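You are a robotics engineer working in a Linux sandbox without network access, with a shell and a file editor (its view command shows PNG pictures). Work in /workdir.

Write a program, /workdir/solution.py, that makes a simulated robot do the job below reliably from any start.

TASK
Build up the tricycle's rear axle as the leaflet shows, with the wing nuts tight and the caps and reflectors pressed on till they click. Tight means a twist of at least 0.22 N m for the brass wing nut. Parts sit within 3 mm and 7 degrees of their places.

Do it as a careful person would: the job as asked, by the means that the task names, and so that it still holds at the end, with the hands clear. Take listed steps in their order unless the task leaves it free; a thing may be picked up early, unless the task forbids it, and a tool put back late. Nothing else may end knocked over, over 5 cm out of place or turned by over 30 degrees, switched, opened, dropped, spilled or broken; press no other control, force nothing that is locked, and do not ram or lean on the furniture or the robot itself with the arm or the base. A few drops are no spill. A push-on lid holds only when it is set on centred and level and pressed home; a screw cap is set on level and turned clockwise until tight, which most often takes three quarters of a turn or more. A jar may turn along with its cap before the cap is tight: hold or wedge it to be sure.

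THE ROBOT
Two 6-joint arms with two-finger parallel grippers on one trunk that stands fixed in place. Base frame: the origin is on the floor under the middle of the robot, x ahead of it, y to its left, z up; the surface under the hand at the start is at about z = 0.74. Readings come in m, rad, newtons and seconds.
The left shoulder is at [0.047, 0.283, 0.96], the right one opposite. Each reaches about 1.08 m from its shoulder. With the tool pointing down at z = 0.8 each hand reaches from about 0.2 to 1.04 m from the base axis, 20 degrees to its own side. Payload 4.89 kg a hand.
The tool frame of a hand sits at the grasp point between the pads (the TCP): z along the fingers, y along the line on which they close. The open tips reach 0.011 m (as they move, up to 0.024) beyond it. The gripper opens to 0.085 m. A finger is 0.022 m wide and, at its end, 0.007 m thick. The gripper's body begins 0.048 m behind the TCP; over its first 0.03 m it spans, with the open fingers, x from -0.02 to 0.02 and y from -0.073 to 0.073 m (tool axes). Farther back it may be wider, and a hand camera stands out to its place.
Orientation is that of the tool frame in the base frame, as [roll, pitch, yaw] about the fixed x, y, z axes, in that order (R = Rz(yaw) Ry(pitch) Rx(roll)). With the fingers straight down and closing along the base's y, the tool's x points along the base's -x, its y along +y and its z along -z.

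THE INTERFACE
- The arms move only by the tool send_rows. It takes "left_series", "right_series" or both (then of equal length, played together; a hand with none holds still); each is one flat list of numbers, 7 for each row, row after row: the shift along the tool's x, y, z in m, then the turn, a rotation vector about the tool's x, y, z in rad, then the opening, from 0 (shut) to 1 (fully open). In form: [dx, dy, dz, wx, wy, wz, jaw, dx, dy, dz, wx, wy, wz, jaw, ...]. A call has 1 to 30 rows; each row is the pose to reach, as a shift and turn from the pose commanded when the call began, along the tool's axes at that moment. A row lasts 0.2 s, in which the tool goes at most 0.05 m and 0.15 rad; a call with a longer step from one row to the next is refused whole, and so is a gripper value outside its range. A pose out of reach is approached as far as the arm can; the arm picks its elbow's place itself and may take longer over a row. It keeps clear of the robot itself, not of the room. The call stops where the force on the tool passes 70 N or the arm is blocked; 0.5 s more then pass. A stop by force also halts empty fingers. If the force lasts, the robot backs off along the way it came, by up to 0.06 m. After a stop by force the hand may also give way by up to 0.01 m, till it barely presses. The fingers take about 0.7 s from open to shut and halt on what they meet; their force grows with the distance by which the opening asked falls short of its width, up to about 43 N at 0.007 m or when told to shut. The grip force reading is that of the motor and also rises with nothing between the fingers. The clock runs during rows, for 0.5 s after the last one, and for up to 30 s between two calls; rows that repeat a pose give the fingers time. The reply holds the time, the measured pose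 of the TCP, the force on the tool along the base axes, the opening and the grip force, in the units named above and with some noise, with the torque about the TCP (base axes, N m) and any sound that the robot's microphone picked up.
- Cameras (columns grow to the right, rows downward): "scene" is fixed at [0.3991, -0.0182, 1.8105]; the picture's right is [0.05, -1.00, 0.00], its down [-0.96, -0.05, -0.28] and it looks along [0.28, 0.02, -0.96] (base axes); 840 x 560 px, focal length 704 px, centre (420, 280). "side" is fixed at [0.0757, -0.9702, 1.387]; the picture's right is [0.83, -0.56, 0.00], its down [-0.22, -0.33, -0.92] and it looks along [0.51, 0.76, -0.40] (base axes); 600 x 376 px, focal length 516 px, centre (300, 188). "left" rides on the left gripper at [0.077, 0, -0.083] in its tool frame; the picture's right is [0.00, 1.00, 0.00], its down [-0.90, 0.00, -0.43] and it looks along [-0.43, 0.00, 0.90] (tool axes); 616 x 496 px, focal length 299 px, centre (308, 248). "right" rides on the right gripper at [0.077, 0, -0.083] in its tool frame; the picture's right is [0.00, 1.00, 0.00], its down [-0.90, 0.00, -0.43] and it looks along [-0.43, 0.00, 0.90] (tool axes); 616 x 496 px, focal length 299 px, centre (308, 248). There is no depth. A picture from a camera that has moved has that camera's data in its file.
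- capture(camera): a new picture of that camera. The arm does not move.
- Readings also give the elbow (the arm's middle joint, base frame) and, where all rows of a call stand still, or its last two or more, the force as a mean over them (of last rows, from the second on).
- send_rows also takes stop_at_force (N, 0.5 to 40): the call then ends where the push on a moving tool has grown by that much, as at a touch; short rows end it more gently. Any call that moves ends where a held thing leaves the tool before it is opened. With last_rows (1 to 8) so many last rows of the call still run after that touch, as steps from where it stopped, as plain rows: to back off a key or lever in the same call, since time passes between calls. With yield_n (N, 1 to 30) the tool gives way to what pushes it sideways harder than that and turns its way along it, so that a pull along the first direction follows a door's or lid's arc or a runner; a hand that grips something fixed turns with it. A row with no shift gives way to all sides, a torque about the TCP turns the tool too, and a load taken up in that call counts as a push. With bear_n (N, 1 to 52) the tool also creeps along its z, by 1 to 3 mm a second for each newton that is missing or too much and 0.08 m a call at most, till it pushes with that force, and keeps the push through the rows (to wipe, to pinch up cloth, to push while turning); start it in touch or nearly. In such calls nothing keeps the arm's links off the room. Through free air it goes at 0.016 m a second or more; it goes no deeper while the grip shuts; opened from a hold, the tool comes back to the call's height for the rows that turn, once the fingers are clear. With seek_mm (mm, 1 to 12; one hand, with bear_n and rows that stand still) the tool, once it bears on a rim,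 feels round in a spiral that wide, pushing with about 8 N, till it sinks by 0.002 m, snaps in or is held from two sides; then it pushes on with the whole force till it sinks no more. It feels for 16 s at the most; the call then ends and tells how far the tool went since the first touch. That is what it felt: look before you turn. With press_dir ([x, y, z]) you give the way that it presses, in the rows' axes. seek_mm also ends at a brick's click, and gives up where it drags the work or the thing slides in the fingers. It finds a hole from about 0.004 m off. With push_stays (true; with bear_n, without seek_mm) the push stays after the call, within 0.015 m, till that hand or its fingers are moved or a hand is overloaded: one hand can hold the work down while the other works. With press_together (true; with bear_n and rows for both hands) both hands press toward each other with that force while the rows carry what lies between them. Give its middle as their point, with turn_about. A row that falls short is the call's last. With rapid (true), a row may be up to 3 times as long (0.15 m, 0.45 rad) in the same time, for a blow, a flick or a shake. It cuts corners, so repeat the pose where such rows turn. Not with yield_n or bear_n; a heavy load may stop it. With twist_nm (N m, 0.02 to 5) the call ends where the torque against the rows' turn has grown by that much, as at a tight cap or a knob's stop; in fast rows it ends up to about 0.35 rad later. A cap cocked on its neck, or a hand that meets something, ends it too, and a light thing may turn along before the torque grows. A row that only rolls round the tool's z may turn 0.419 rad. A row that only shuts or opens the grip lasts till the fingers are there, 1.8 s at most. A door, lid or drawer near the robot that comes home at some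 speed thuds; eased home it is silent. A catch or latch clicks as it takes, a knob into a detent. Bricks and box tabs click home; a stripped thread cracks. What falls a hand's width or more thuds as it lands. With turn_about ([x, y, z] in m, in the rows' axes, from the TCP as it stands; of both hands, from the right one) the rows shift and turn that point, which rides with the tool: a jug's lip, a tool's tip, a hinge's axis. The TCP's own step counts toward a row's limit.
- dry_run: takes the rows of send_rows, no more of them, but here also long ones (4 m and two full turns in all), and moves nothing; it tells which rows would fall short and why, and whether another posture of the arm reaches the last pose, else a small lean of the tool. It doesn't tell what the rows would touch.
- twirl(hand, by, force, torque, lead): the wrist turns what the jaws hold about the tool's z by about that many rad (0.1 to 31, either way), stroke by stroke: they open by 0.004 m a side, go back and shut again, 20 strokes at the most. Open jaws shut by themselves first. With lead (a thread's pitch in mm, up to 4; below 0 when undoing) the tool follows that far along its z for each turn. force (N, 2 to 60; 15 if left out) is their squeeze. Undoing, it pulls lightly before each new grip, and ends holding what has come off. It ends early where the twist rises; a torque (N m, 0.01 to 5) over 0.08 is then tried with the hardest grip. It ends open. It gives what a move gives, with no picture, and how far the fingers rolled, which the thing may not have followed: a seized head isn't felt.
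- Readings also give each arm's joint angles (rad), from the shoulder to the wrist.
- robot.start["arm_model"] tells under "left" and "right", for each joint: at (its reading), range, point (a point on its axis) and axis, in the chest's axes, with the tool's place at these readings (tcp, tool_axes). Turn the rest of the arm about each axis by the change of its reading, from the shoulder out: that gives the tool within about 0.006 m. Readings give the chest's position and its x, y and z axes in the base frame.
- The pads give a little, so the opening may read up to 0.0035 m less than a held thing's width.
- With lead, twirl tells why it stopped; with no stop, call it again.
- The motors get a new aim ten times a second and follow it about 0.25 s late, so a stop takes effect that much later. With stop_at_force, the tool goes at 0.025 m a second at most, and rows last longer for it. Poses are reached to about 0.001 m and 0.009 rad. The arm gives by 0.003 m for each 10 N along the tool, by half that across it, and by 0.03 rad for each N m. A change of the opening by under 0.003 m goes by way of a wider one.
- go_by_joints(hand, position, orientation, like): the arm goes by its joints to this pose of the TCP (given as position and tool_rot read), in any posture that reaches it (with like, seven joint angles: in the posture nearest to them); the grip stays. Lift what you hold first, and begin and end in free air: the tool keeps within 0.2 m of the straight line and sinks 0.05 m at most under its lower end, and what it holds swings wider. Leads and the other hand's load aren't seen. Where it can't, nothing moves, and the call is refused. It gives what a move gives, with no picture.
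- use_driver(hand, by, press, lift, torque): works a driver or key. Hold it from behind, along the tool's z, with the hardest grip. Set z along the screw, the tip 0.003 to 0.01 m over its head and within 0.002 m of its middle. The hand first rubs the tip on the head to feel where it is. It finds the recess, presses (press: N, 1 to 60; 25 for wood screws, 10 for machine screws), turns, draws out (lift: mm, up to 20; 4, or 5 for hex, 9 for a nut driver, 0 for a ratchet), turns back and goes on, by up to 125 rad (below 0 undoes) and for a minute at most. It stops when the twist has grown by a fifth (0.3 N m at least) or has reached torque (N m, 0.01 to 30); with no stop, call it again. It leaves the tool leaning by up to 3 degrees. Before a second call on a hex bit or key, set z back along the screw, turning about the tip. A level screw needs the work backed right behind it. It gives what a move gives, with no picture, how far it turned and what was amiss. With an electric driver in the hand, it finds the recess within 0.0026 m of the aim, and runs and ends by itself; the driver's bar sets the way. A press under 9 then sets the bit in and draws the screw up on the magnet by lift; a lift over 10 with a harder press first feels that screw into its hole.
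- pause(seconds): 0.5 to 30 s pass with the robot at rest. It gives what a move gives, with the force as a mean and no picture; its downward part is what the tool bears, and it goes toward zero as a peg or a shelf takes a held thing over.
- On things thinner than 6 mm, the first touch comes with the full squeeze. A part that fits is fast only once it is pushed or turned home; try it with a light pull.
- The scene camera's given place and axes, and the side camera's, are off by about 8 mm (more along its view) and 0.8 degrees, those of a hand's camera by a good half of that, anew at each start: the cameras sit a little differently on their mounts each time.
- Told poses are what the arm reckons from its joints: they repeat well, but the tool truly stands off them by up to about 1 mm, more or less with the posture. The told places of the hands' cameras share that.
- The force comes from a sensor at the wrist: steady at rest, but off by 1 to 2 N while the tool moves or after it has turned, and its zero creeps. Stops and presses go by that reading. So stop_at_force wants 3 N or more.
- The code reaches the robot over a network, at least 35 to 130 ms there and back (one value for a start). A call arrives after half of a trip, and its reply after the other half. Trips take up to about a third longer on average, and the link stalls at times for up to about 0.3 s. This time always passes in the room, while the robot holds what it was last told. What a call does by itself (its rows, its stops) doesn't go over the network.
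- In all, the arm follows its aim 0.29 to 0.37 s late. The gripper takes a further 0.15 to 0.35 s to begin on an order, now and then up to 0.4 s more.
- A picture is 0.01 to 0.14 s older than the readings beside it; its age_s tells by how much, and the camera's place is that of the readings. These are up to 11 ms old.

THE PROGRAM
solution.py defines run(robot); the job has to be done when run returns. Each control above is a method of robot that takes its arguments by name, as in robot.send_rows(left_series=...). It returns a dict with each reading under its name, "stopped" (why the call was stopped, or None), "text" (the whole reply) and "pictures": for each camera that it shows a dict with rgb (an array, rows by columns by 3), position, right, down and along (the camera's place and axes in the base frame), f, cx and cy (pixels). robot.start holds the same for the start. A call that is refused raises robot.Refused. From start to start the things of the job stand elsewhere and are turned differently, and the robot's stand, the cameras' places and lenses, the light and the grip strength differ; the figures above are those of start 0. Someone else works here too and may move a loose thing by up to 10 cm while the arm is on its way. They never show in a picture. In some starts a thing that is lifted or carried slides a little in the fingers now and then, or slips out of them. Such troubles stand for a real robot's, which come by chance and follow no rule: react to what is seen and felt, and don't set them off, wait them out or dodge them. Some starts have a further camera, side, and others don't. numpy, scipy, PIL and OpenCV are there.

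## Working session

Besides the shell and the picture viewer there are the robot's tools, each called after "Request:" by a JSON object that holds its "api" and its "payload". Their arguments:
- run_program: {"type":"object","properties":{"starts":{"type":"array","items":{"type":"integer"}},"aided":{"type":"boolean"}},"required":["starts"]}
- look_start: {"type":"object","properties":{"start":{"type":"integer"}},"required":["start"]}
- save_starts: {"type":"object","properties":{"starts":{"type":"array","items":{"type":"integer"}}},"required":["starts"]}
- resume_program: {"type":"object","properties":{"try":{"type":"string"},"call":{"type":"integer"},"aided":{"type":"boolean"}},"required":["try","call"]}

Start 0 reads:
t: 0.0
left_position: [0.6189, 0.2312, 1.1224]
left_tool_rot: [-3.141, 0.0, 3.141]
left_contact_force: [0.0, 0.0, 0.0]
left_wrist_torque: [0.0, 0.0, 0.0]
left_finger_gap: 0.0851
left_grasp_force: 0.0
left_joint angles: [0.096, 0.195, 0.0, 1.407, 1.602, 1.571, 0.096]
left_elbow: [0.142, 0.405, 1.377]
right_position: [0.6224, -0.3572, 1.0821]
right_tool_rot: [-3.14, 0.002, 3.141]
right_contact_force: [0.0, 0.0, 0.0]
right_wrist_torque: [0.0, 0.0, 0.0]
right_finger_gap: 0.0851
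right_grasp_force: 0.0
right_joint angles: [-0.127, 0.145, 0.0, 1.571, 1.719, 1.573, -0.127]
right_elbow: [0.1222, -0.421, 1.3811]
chest position: [-0.0001, -0.0002, 0.9602]
chest axes: [[1.0, -0.0004, 0.0], [0.0004, 1.0, 0.0], [0.0, 0.0, 1.0]]
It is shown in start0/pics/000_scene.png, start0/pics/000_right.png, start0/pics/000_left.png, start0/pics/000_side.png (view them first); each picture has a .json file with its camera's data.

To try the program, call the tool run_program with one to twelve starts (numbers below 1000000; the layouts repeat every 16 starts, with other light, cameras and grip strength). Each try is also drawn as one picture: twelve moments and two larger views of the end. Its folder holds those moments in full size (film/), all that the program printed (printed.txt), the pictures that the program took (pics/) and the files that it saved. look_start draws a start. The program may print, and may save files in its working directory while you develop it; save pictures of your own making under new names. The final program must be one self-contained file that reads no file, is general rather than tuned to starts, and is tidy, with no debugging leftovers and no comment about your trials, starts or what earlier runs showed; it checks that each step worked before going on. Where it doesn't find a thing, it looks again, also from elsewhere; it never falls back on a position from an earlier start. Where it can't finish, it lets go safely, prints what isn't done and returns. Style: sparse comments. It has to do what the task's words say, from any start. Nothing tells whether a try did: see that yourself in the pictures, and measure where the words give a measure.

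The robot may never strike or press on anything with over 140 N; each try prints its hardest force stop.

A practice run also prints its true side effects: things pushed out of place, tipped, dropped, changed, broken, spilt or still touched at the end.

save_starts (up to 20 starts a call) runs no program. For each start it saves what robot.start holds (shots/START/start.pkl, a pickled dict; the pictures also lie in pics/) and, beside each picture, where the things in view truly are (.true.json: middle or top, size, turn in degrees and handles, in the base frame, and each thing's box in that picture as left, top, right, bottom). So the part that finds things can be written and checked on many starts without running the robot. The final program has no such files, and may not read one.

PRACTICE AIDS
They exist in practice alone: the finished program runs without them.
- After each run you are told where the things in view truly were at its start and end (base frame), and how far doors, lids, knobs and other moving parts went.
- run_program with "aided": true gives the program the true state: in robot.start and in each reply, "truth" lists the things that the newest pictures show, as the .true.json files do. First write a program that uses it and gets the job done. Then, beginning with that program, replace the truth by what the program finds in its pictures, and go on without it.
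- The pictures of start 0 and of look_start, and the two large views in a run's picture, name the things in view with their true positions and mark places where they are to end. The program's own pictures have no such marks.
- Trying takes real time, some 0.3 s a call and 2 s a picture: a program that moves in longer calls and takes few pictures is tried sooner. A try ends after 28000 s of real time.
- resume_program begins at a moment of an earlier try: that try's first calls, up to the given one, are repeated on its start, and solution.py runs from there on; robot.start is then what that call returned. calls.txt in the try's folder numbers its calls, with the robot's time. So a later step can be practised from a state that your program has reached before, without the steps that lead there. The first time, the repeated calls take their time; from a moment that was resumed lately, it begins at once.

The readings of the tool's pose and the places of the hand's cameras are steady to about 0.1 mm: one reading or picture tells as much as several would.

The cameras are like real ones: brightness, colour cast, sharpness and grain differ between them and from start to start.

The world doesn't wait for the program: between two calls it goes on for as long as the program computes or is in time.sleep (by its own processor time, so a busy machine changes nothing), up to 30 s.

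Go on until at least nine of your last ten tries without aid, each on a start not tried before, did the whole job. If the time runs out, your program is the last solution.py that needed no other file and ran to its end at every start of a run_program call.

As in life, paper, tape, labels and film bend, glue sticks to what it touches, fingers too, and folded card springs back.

```bash
cd /workdir && ls -laR . | head -50 && cat start0/pics/*.json; nproc; free -g
```

```text
.:
total 16
drwxr-xr-x  4 agent agent 4096 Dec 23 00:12 .
drwxr-xr-x 22 root  root  4096 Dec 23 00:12 ..
drwxr-xr-x  2 agent agent 4096 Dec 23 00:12 pics
drwxr-xr-x  3 agent agent 4096 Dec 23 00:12 start0

./pics:
total 8
drwxr-xr-x 2 agent agent 4096 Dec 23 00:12 .
drwxr-xr-x 4 agent agent 4096 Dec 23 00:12 ..

./start0:
total 12
drwxr-xr-x 3 agent agent 4096 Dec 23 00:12 .
drwxr-xr-x 4 agent agent 4096 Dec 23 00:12 ..
drwxr-xr-x 2 agent agent 4096 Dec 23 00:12 pics

./start0/pics:
total 1872
drwxr-xr-x 2 agent agent   4096 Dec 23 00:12 .
drwxr-xr-x 3 agent agent   4096 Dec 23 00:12 ..
-rw-r--r-- 1 agent agent    195 Jan  1  1970 000_left.json
-rw-r--r-- 1 agent agent 385827 Jan  1  1970 000_left.png
-rw-r--r-- 1 agent agent    197 Jan  1  1970 000_right.json
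-rw-r--r-- 1 agent agent 456467 Jan  1  1970 000_right.png
-rw-r--r-- 1 agent agent    199 Jan  1  1970 000_scene.json
-rw-r--r-- 1 agent agent 728766 Jan  1  1970 000_scene.png
-rw-r--r-- 1 agent agent    198 Jan  1  1970 000_side.json
-rw-r--r-- 1 agent agent 315061 Jan  1  1970 000_side.png
{"position": [0.5424, 0.2312, 1.2053], "right": [0.0002, 1.0, 0.0015], "down": [0.9037, -0.0008, 0.4281], "along": [0.4281, 0.0012, -0.9037], "f": 299.2, "cx": 308.0, "cy": 248.0, "age_s": 0.116}{"position": [0.5461, -0.3573, 1.1655], "right": [0.0004, 1.0, -0.0012], "down": [0.9028, 0.0002, 0.4302], "along": [0.4302, -0.0012, -0.9028], "f": 299.2, "cx": 308.0, "cy": 248.0, "age_s": 0.105}{"position": [0.3991, -0.0182, 1.8105], "right": [0.0549, -0.9985, 0.0], "down": [-0.9572, -0.0526, -0.2846], "along": [0.2841, 0.0156, -0.9587], "f": 703.8, "cx": 420.0, "cy": 280.0, "age_s": 0.095}{"position": [0.0757, -0.9702, 1.387], "right": [0.8305, -0.5571, 0.0], "down": [-0.2236, -0.3334, -0.9159], "along": [0.5102, 0.7606, -0.4014], "f": 516.5, "cx": 300.0, "cy": 188.0, "age_s": 0.101}2
               total        used        free      shared  buff/cache   available
Mem:               3           0           3           0           0           3
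Swap:              0           0           0
```

View /workdir/start0/pics/000_scene.png

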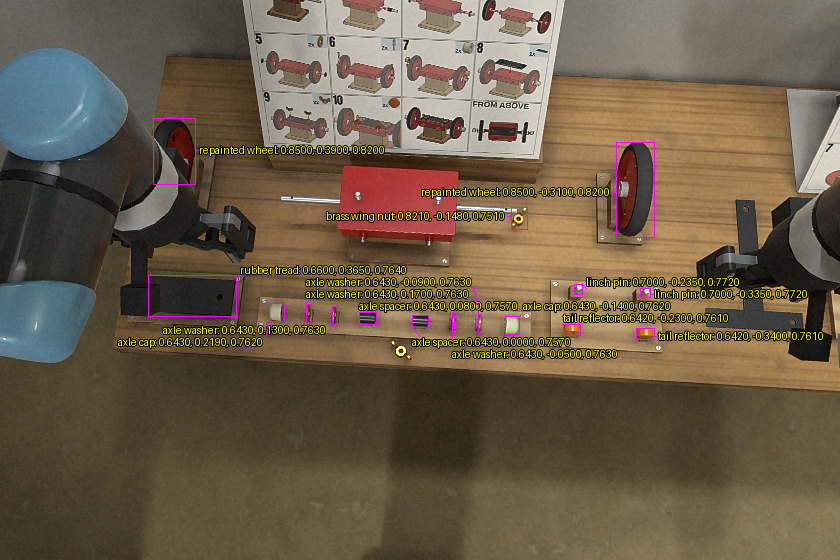

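View /workdir/start0/pics/000_right.png

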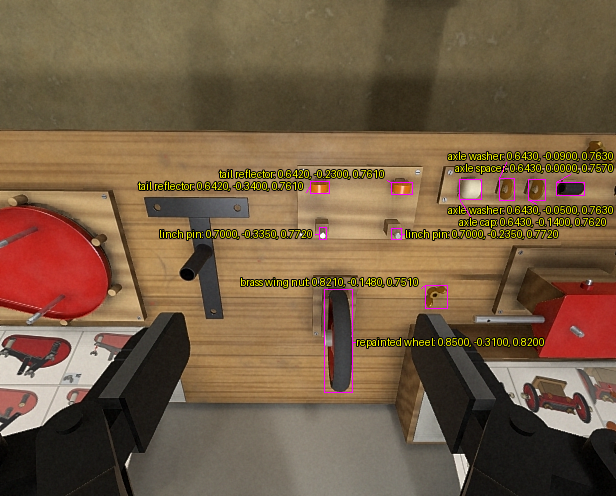

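View /workdir/start0/pics/000_left.png

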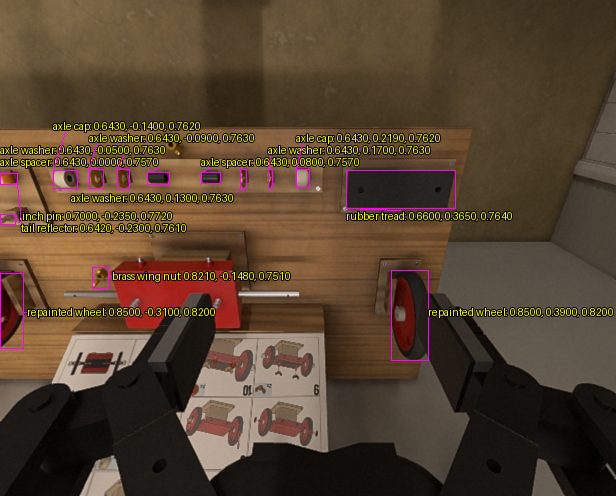

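View /workdir/start0/pics/000_side.png

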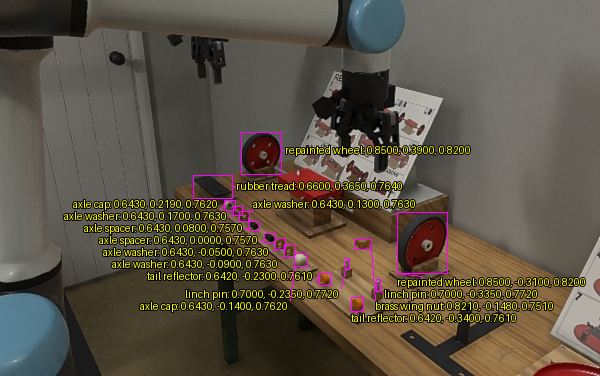

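Request:
{"api": "save_starts", "payload": {"starts": [0,1,2,3,4,5,6,7,8,9,10,11,12,13,14,15]}}

```text
shots/0: start.pkl, pics/000_scene.true.json, pics/000_right.true.json, pics/000_left.true.json, pics/000_side.true.json
shots/1: start.pkl, pics/000_scene.true.json, pics/000_right.true.json, pics/000_left.true.json, pics/000_side.true.json
shots/2: start.pkl, pics/000_scene.true.json, pics/000_right.true.json, pics/000_left.true.json, pics/000_side.true.json
shots/3: start.pkl, pics/000_scene.true.json, pics/000_right.true.json, pics/000_left.true.json, pics/000_side.true.json
shots/4: start.pkl, pics/000_scene.true.json, pics/000_right.true.json, pics/000_left.true.json, pics/000_side.true.json
shots/5: start.pkl, pics/000_scene.true.json, pics/000_right.true.json, pics/000_left.true.json, pics/000_side.true.json
shots/6: start.pkl, pics/000_scene.true.json, pics/000_right.true.json, pics/000_left.true.json, pics/000_side.true.json
shots/7: start.pkl, pics/000_scene.true.json, pics/000_right.true.json, pics/000_left.true.json, pics/000_side.true.json
shots/8: start.pkl, pics/000_scene.true.json, pics/000_right.true.json, pics/000_left.true.json, pics/000_side.true.json
shots/9: start.pkl, pics/000_scene.true.json, pics/000_right.true.json, pics/000_left.true.json, pics/000_side.true.json
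shots/10: start.pkl, pics/000_scene.true.json, pics/000_right.true.json, pics/000_left.true.json, pics/000_side.true.json
shots/11: start.pkl, pics/000_scene.true.json, pics/000_right.true.json, pics/000_left.true.json, pics/000_side.true.json
shots/12: start.pkl, pics/000_scene.true.json, pics/000_right.true.json, pics/000_left.true.json, pics/000_side.true.json
shots/13: start.pkl, pics/000_scene.true.json, pics/000_right.true.json, pics/000_left.true.json, pics/000_side.true.json
shots/14: start.pkl, pics/000_scene.true.json, pics/000_right.true.json, pics/000_left.true.json, pics/000_side.true.json
shots/15: start.pkl, pics/000_scene.true.json, pics/000_right.true.json, pics/000_left.true.json, pics/000_side.true.json
```

```bash
cd /workdir && ls -R shots/0; cat shots/0/pics/000_scene.true.json; echo; python3 -c "
import pickle
d=pickle.load(open('shots/0/start.pkl','rb'))
for k,v in d.items():
    if k=='pictures':
        for c,p in v.items(): print(c,{a:(b if a!='rgb' else b.shape) for a,b in p.items()})
    else: print(k,repr(v))
"; python3 -V; pip list 2>/dev/null
```

```text
shots/0:
pics
start.pkl

shots/0/pics:
000_left.json
000_left.png
000_left.true.json
000_right.json
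000_right.png
000_right.true.json
000_scene.json
000_scene.png
000_scene.true.json
000_side.json
000_side.png
000_side.true.json
{"time_s": 0.0, "things": [{"name": "axle spacer", "centre": [0.643, 0.08, 0.757], "size": [0.017, 0.017, 0.024], "yaw": 0.0, "tilt": 90, "foot_top_z": [0.747, 0.768], "box": [359, 312, 376, 324]}, {"name": "axle washer", "centre": [0.643, 0.13, 0.763], "size": [0.028, 0.028, 0.002], "yaw": 0.0, "tilt": 90, "foot_top_z": [0.745, 0.78], "box": [332, 306, 337, 324]}, {"name": "axle washer", "centre": [0.643, 0.17, 0.763], "size": [0.028, 0.028, 0.002], "yaw": 0.0, "tilt": 90, "foot_top_z": [0.745, 0.78], "box": [306, 304, 311, 323]}, {"name": "repainted wheel", "centre": [0.85, 0.39, 0.82], "size": [0.143, 0.143, 0.038], "yaw": 0.0, "tilt": 90, "foot_top_z": [0.74, 0.9], "box": [153, 118, 195, 184]}, {"name": "linch pin", "centre": [0.7, -0.235, 0.772], "size": [0.009, 0.009, 0.041], "yaw": -90.0, "tilt": 0, "foot_top_z": [0.752, 0.793], "box": [574, 284, 582, 294]}, {"name": "axle spacer", "centre": [0.643, 0.0, 0.757], "size": [0.017, 0.017, 0.024], "yaw": 0.0, "tilt": 90, "foot_top_z": [0.747, 0.768], "box": [412, 315, 428, 327]}, {"name": "axle washer", "centre": [0.643, -0.05, 0.763], "size": [0.028, 0.028, 0.002], "yaw": 0.0, "tilt": 90, "foot_top_z": [0.745, 0.78], "box": [452, 313, 454, 331]}, {"name": "axle washer", "centre": [0.643, -0.09, 0.763], "size": [0.028, 0.028, 0.002], "yaw": 0.0, "tilt": 90, "foot_top_z": [0.745, 0.78], "box": [478, 314, 481, 333]}, {"name": "repainted wheel", "centre": [0.85, -0.31, 0.82], "size": [0.143, 0.143, 0.038], "yaw": 0.0, "tilt": 90, "foot_top_z": [0.74, 0.9], "box": [616, 142, 654, 237]}, {"name": "linch pin", "centre": [0.7, -0.335, 0.772], "size": [0.009, 0.009, 0.041], "yaw": -90.0, "tilt": 0, "foot_top_z":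 [0.752, 0.793], "box": [640, 288, 650, 297]}, {"name": "rubber tread", "centre": [0.66, 0.365, 0.764], "size": [0.156, 0.056, 0.006], "yaw": -90.0, "tilt": 0, "foot_top_z": [0.761, 0.767], "box": [148, 275, 236, 316]}, {"name": "axle cap", "centre": [0.643, 0.219, 0.762], "size": [0.026, 0.026, 0.019], "yaw": 0.0, "tilt": 90, "foot_top_z": [0.746, 0.777], "box": [269, 303, 284, 321]}, {"name": "tail reflector", "centre": [0.642, -0.23, 0.761], "size": [0.025, 0.025, 0.011], "yaw": -90.0, "tilt": 90, "foot_top_z": [0.746, 0.776], "box": [563, 324, 580, 335]}, {"name": "brass wing nut", "centre": [0.821, -0.148, 0.751], "size": [0.041, 0.017, 0.023], "yaw": 147.0, "tilt": 0, "foot_top_z": [0.74, 0.763], "box": [511, 207, 527, 229]}, {"name": "axle cap", "centre": [0.643, -0.14, 0.762], "size": [0.026, 0.026, 0.019], "yaw": 0.0, "tilt": 90, "foot_top_z": [0.746, 0.777], "box": [505, 316, 519, 334]}, {"name": "tail reflector", "centre": [0.642, -0.34, 0.761], "size": [0.025, 0.025, 0.011], "yaw": -90.0, "tilt": 90, "foot_top_z": [0.746, 0.776], "box": [636, 328, 654, 339]}]}
stopped None
text 't: 0.0\nleft_position: [0.6189, 0.2312, 1.1224]\nleft_tool_rot: [-3.141, 0.0, 3.141]\nleft_contact_force: [0.0, 0.0, 0.0]\nleft_wrist_torque: [0.0, 0.0, 0.0]\nleft_finger_gap: 0.0851\nleft_grasp_force: 0.0\nleft_joint angles: [0.096, 0.195, 0.0, 1.407, 1.602, 1.571, 0.096]\nleft_elbow: [0.142, 0.405, 1.377]\nright_position: [0.6224, -0.3572, 1.0821]\nright_tool_rot: [-3.14, 0.002, 3.141]\nright_contact_force: [0.0, 0.0, 0.0]\nright_wrist_torque: [0.0, 0.0, 0.0]\nright_finger_gap: 0.0851\nright_grasp_force: 0.0\nright_joint angles: [-0.127, 0.145, 0.0, 1.571, 1.719, 1.573, -0.127]\nright_elbow: [0.1222, -0.421, 1.3811]\nchest position: [-0.0001, -0.0002, 0.9602]\nchest axes: [[1.0, -0.0004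, 0.0], [0.0004, 1.0, 0.0], [0.0, 0.0, 1.0]]'
t 0.0
left_position [0.6189, 0.2312, 1.1224]
left_tool_rot [-3.141, 0.0, 3.141]
left_contact_force [0.0, 0.0, 0.0]
left_wrist_torque [0.0, 0.0, 0.0]
left_finger_gap 0.0851
left_grasp_force 0.0
left_joint angles [0.096, 0.195, 0.0, 1.407, 1.602, 1.571, 0.096]
left_elbow [0.142, 0.405, 1.377]
right_position [0.6224, -0.3572, 1.0821]
right_tool_rot [-3.14, 0.002, 3.141]
right_contact_force [0.0, 0.0, 0.0]
right_wrist_torque [0.0, 0.0, 0.0]
right_finger_gap 0.0851
right_grasp_force 0.0
right_joint angles [-0.127, 0.145, 0.0, 1.571, 1.719, 1.573, -0.127]
right_elbow [0.1222, -0.421, 1.3811]
chest position [-0.0001, -0.0002, 0.9602]
chest axes [[1.0, -0.0004, 0.0], [0.0004, 1.0, 0.0], [0.0, 0.0, 1.0]]
scene {'position': array([ 0.3991, -0.0182,  1.8105]), 'right': array([ 0.0549, -0.9985,  0.    ]), 'down': array([-0.9572, -0.0526, -0.2846]), 'along': array([ 0.2841,  0.0156, -0.9587]), 'f': 703.8, 'cx': 420.0, 'cy': 280.0, 'age_s': 0.095, 'rgb': (560, 840, 3)}
right {'position': array([ 0.5461, -0.3573,  1.1655]), 'right': array([ 4.0e-04,  1.0e+00, -1.2e-03]), 'down': array([9.028e-01, 2.000e-04, 4.302e-01]), 'along': array([ 0.4302, -0.0012, -0.9028]), 'f': 299.2, 'cx': 308.0, 'cy': 248.0, 'age_s': 0.105, 'rgb': (496, 616, 3)}
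left {'position': array([0.5424, 0.2312, 1.2053]), 'right': array([2.0e-04, 1.0e+00, 1.5e-03]), 'down': array([ 9.037e-01, -8.000e-04,  4.281e-01]), 'along': array([ 0.4281,  0.0012, -0.9037]), 'f': 299.2, 'cx': 308.0, 'cy': 248.0, 'age_s': 0.116, 'rgb': (496, 616, 3)}
side {'position': array([ 0.0757, -0.9702,  1.387 ]), 'right': array([ 0.8305, -0.5571,  0.    ]), 'down': array([-0.2236, -0.3334, -0.9159]), 'along': array([ 0.5102,  0.7606, -0.4014]), 'f': 516.5, 'cx': 300.0, 'cy': 188.0, 'age_s': 0.101, 'rgb': (376, 600, 3)}
arm_model {'left': {'at': [0.09634, 0.196, 0.0, 1.40639, 1.60204, 1.57097, 0.09652], 'range': [[-2.96706, 2.96706], [-1.65806, 1.95477], [0.0, 0.0], [0.03491, 2.86234], [-1.15192, 4.76475], [-2.96706, 2.96706], [-3.05433, 3.05433]], 'point': [[0.06, 0.42, 0.0], [0.0467, 0.2826, 0.0], [0.0467, 0.2826, 0.0], [0.1417, 0.4051, 0.4169], [0.5317, 0.3674, 0.4045], [0.5195, 0.241, 0.4045], [0.619, 0.2314, 0.3045]], 'axis': [[0.0, 0.0, -1.0], [0.0962, 0.9954, 0.0], [0.0, 0.0, 0.0], [0.0962, 0.9954, 0.0], [-0.0962, -0.9954, 0.0], [0.9954, -0.0962, -0.0003], [0.0003, -0.0003, 1.0]], 'slides': [False, False, False, False, False, False, False], 'tcp': [0.6189, 0.2314, 0.1624], 'tool_axes': [[-1.0, -0.0001, 0.0003], [-0.0001, 1.0, 0.0003], [-0.0003, 0.0003, -1.0]]}, 'right': {'at': [-0.12671, 0.14556, 0.0, 1.57045, 1.71845, 1.57289, -0.12654], 'range': [[-2.96706, 2.96706], [-1.65806, 1.95477], [0.0, 0.0], [0.03491, 2.86234], [-1.15192, 4.76475], [-2.96706, 2.96706], [-3.05433, 3.05433]], 'point': [[0.06, -0.42, 0.0], [0.0774, -0.2831, 0.0], [0.0774, -0.2831, 0.0], [0.122, -0.4208, 0.4205], [0.5068, -0.4699, 0.3638], [0.5228, -0.3439, 0.3638], [0.6222, -0.3568, 0.264]], 'axis': [[0.0, 0.0, 1.0], [0.1264, 0.992, 0.0], [0.0, 0.0, 0.0], [0.1264, 0.992, 0.0], [-0.1264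, -0.992, 0.0], [-0.992, 0.1264, -0.0024], [0.0021, -0.0025, -1.0]], 'slides': [False, False, False, False, False, False, False], 'tcp': [0.6225, -0.3571, 0.122], 'tool_axes': [[-1.0, 0.0001, -0.0021], [0.0001, 1.0, -0.0025], [0.0021, -0.0025, -1.0]]}}
Python 3.13.15
```

```bash
cd /workdir && mkdir -p v && python3 -c "
from PIL import Image
for k in range(4):
    im=Image.new('RGB',(1680,1120))
    for i in range(4):
        im.paste(Image.open(f'shots/{k*4+i}/pics/000_scene.png'),((i%2)*840,(i//2)*560))
    im.save(f'v/scenes{k}.png')
"
```

```text
(no output)
```

View /workdir/v/scenes0.png

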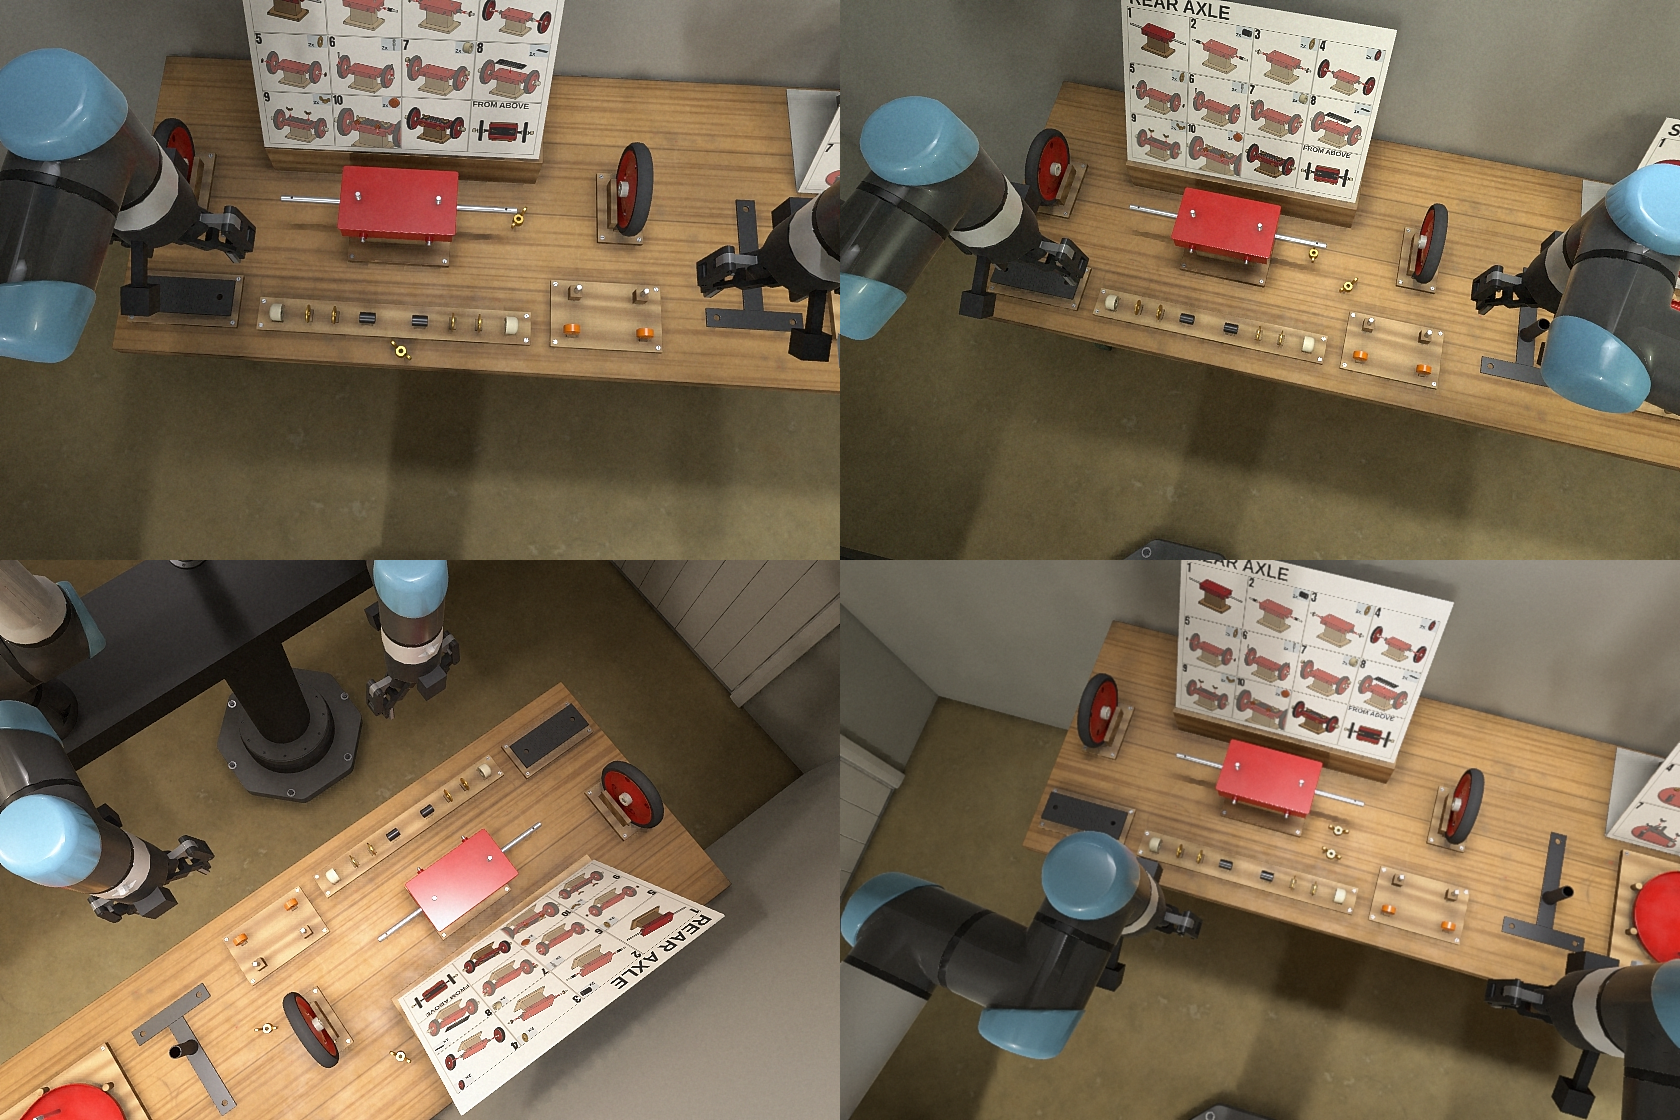

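```bash
cd /workdir && python3 -c "
import json,glob,pickle
for s in range(16):
    T={}
    for f in glob.glob(f'shots/{s}/pics/*.true.json'):
        for t in json.load(open(f))['things']:
            T[(t['name'],tuple(t['centre']))]=t
    d=pickle.load(open(f'shots/{s}/start.pkl','rb'))
    print(s, list(d['pictures']), d['left_position'], d['right_position'], d['chest position'])
    print('   ',' | '.join(f'{k[0].split()[-1]} {k[1]} {t[\"yaw\"]:.0f}/{t[\"tilt\"]}' for k,t in sorted(T.items()) if s<2 or k[0].split()[-1] in ('nut','wheel','tread')))
"
```

```text
0 ['scene', 'right', 'left', 'side'] [0.6189, 0.2312, 1.1224] [0.6224, -0.3572, 1.0821] [-0.0001, -0.0002, 0.9602]
    cap (0.643, -0.14, 0.762) 0/90 | cap (0.643, 0.219, 0.762) 0/90 | spacer (0.643, 0.0, 0.757) 0/90 | spacer (0.643, 0.08, 0.757) 0/90 | washer (0.643, -0.09, 0.763) 0/90 | washer (0.643, -0.05, 0.763) 0/90 | washer (0.643, 0.13, 0.763) 0/90 | washer (0.643, 0.17, 0.763) 0/90 | nut (0.821, -0.148, 0.751) 147/0 | pin (0.7, -0.335, 0.772) -90/0 | pin (0.7, -0.235, 0.772) -90/0 | wheel (0.85, -0.31, 0.82) 0/90 | wheel (0.85, 0.39, 0.82) 0/90 | tread (0.66, 0.365, 0.764) -90/0 | reflector (0.642, -0.34, 0.761) -90/90 | reflector (0.642, -0.23, 0.761) -90/90
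1 ['scene', 'right', 'left', 'side'] [0.5777, 0.1632, 1.098] [0.6539, -0.4287, 1.0831] [0.0001, -0.0001, 0.96]
    cap (0.643, -0.19, 0.762) 0/90 | cap (0.643, 0.17, 0.762) 0/90 | spacer (0.643, -0.05, 0.757) 0/90 | spacer (0.643, 0.03, 0.757) 0/90 | washer (0.643, -0.14, 0.763) 0/90 | washer (0.643, -0.1, 0.763) 0/90 | washer (0.643, 0.08, 0.763) 0/90 | washer (0.643, 0.12, 0.763) 0/90 | nut (0.819, -0.165, 0.751) -175/0 | pin (0.7, -0.385, 0.772) -90/0 | pin (0.7, -0.285, 0.772) -90/0 | wheel (0.85, -0.36, 0.82) 0/90 | wheel (0.85, 0.34, 0.82) 0/90 | tread (0.66, 0.315, 0.764) -90/0 | reflector (0.642, -0.39, 0.761) -90/90 | reflector (0.642, -0.28, 0.761) -90/90
2 ['scene', 'right', 'left', 'side'] [0.5477, 0.1186, 1.0425] [0.5962, -0.3135, 1.0638] [0.0001, 0.0001, 0.9601]
    nut (0.978, -0.221, 0.751) 31/0 | wheel (0.85, -0.31, 0.82) 0/90 | wheel (0.85, 0.39, 0.82) 0/90 | tread (0.66, 0.365, 0.764) -90/0
3 ['scene', 'right', 'left', 'side'] [0.5855, 0.2184, 1.0587] [0.6007, -0.2547, 1.1406] [0.0, -0.0, 0.9599]
    nut (0.819, -0.005, 0.751) -106/0 | wheel (0.95, -0.21, 0.82) 0/90 | wheel (0.95, 0.49, 0.82) 0/90 | tread (0.76, 0.465, 0.764) -90/0
4 ['scene', 'right', 'left', 'side'] [0.6293, 0.3525, 1.114] [0.5113, -0.2295, 1.1364] [0.0001, 0.0001, 0.9599]
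    nut (0.636, -0.164, 0.747) 103/120 | wheel (0.9, -0.21, 0.82) 0/90 | wheel (0.9, 0.49, 0.82) 0/90 | tread (0.71, 0.465, 0.764) -90/0
5 ['scene', 'right', 'left', 'side'] [0.5122, 0.2277, 1.0641] [0.6394, -0.2549, 1.072] [-0.0, 0.0001, 0.96]
    nut (0.854, -0.119, 0.751) -112/0 | wheel (0.85, -0.26, 0.82) 0/90 | wheel (0.85, 0.44, 0.82) 0/90 | tread (0.66, 0.415, 0.764) -90/0
6 ['scene', 'right', 'left', 'side'] [0.5876, 0.1992, 1.0417] [0.5843, -0.3637, 1.0406] [-0.0001, -0.0001, 0.9601]
    nut (0.703, -0.174, 0.747) 175/120 | wheel (0.85, -0.31, 0.82) 0/90 | wheel (0.85, 0.39, 0.82) 0/90 | tread (0.66, 0.365, 0.764) -90/0
7 ['scene', 'right', 'left', 'side'] [0.5161, 0.2183, 1.1029] [0.5337, -0.2765, 1.0473] [-0.0001, -0.0002, 0.9599]
    nut (0.622, -0.394, 0.751) 46/0 | wheel (0.85, -0.31, 0.82) 0/90 | wheel (0.85, 0.39, 0.82) 0/90 | tread (0.66, 0.365, 0.764) -90/0
8 ['scene', 'right', 'left', 'side'] [0.6138, 0.2301, 1.0895] [0.6422, -0.3797, 1.0849] [-0.0, 0.0, 0.9602]
    nut (0.73, -0.388, 0.748) 27/90 | wheel (0.85, -0.31, 0.82) 0/90 | wheel (0.85, 0.39, 0.82) 0/90 | tread (0.66, 0.365, 0.764) -90/0
9 ['scene', 'right', 'left', 'side'] [0.633, 0.2976, 1.0826] [0.577, -0.196, 1.103] [0.0001, -0.0002, 0.9598]
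    nut (0.649, -0.091, 0.75) -3/83 | wheel (0.85, -0.21, 0.82) 0/90 | wheel (0.85, 0.49, 0.82) 0/90 | tread (0.66, 0.465, 0.764) -90/0
10 ['scene', 'right', 'left', 'side'] [0.5192, 0.2107, 1.1396] [0.6357, -0.4021, 1.1148] [0.0001, 0.0, 0.96]
    nut (0.954, -0.24, 0.751) -1/0 | wheel (0.85, -0.31, 0.82) 0/90 | wheel (0.85, 0.39, 0.82) 0/90 | tread (0.66, 0.365, 0.764) -90/0
11 ['scene', 'right', 'left', 'side'] [0.518, 0.2146, 1.0954] [0.5907, -0.3109, 1.1219] [-0.0001, -0.0, 0.96]
    nut (0.818, -0.335, 0.751) -60/0 | wheel (0.85, -0.26, 0.82) 0/90 | wheel (0.85, 0.44, 0.82) 0/90 | tread (0.66, 0.415, 0.764) -90/0
12 ['scene', 'right', 'left', 'side'] [0.5996, 0.1849, 1.0795] [0.6109, -0.4074, 1.1424] [0.0001, 0.0002, 0.9598]
    nut (0.689, -0.402, 0.747) 3/120 | wheel (0.85, -0.31, 0.82) 0/90 | wheel (0.85, 0.39, 0.82) 0/90 | tread (0.66, 0.365, 0.764) -90/0
13 ['scene', 'right', 'left', 'side'] [0.5265, 0.1923, 1.0651] [0.5841, -0.2796, 1.1183] [0.0001, 0.0001, 0.96]
    nut (0.752, -0.086, 0.751) 81/0 | wheel (0.85, -0.31, 0.82) 0/90 | wheel (0.85, 0.39, 0.82) 0/90 | tread (0.66, 0.365, 0.764) -90/0
14 ['scene', 'right', 'left', 'side'] [0.6489, 0.2781, 1.0392] [0.5204, -0.2097, 1.0394] [0.0, -0.0, 0.9599]
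    nut (0.787, -0.108, 0.751) -7/0 | wheel (0.9, -0.26, 0.82) 0/90 | wheel (0.9, 0.44, 0.82) 0/90 | tread (0.71, 0.415, 0.764) -90/0
15 ['scene', 'right', 'left', 'side'] [0.5216, 0.2055, 1.1466] [0.6224, -0.2853, 1.0948] [-0.0001, 0.0, 0.9601]
    nut (0.657, -0.287, 0.76) 85/0 | wheel (0.85, -0.31, 0.82) 0/90 | wheel (0.85, 0.39, 0.82) 0/90 | tread (0.66, 0.365, 0.764) -90/0
```

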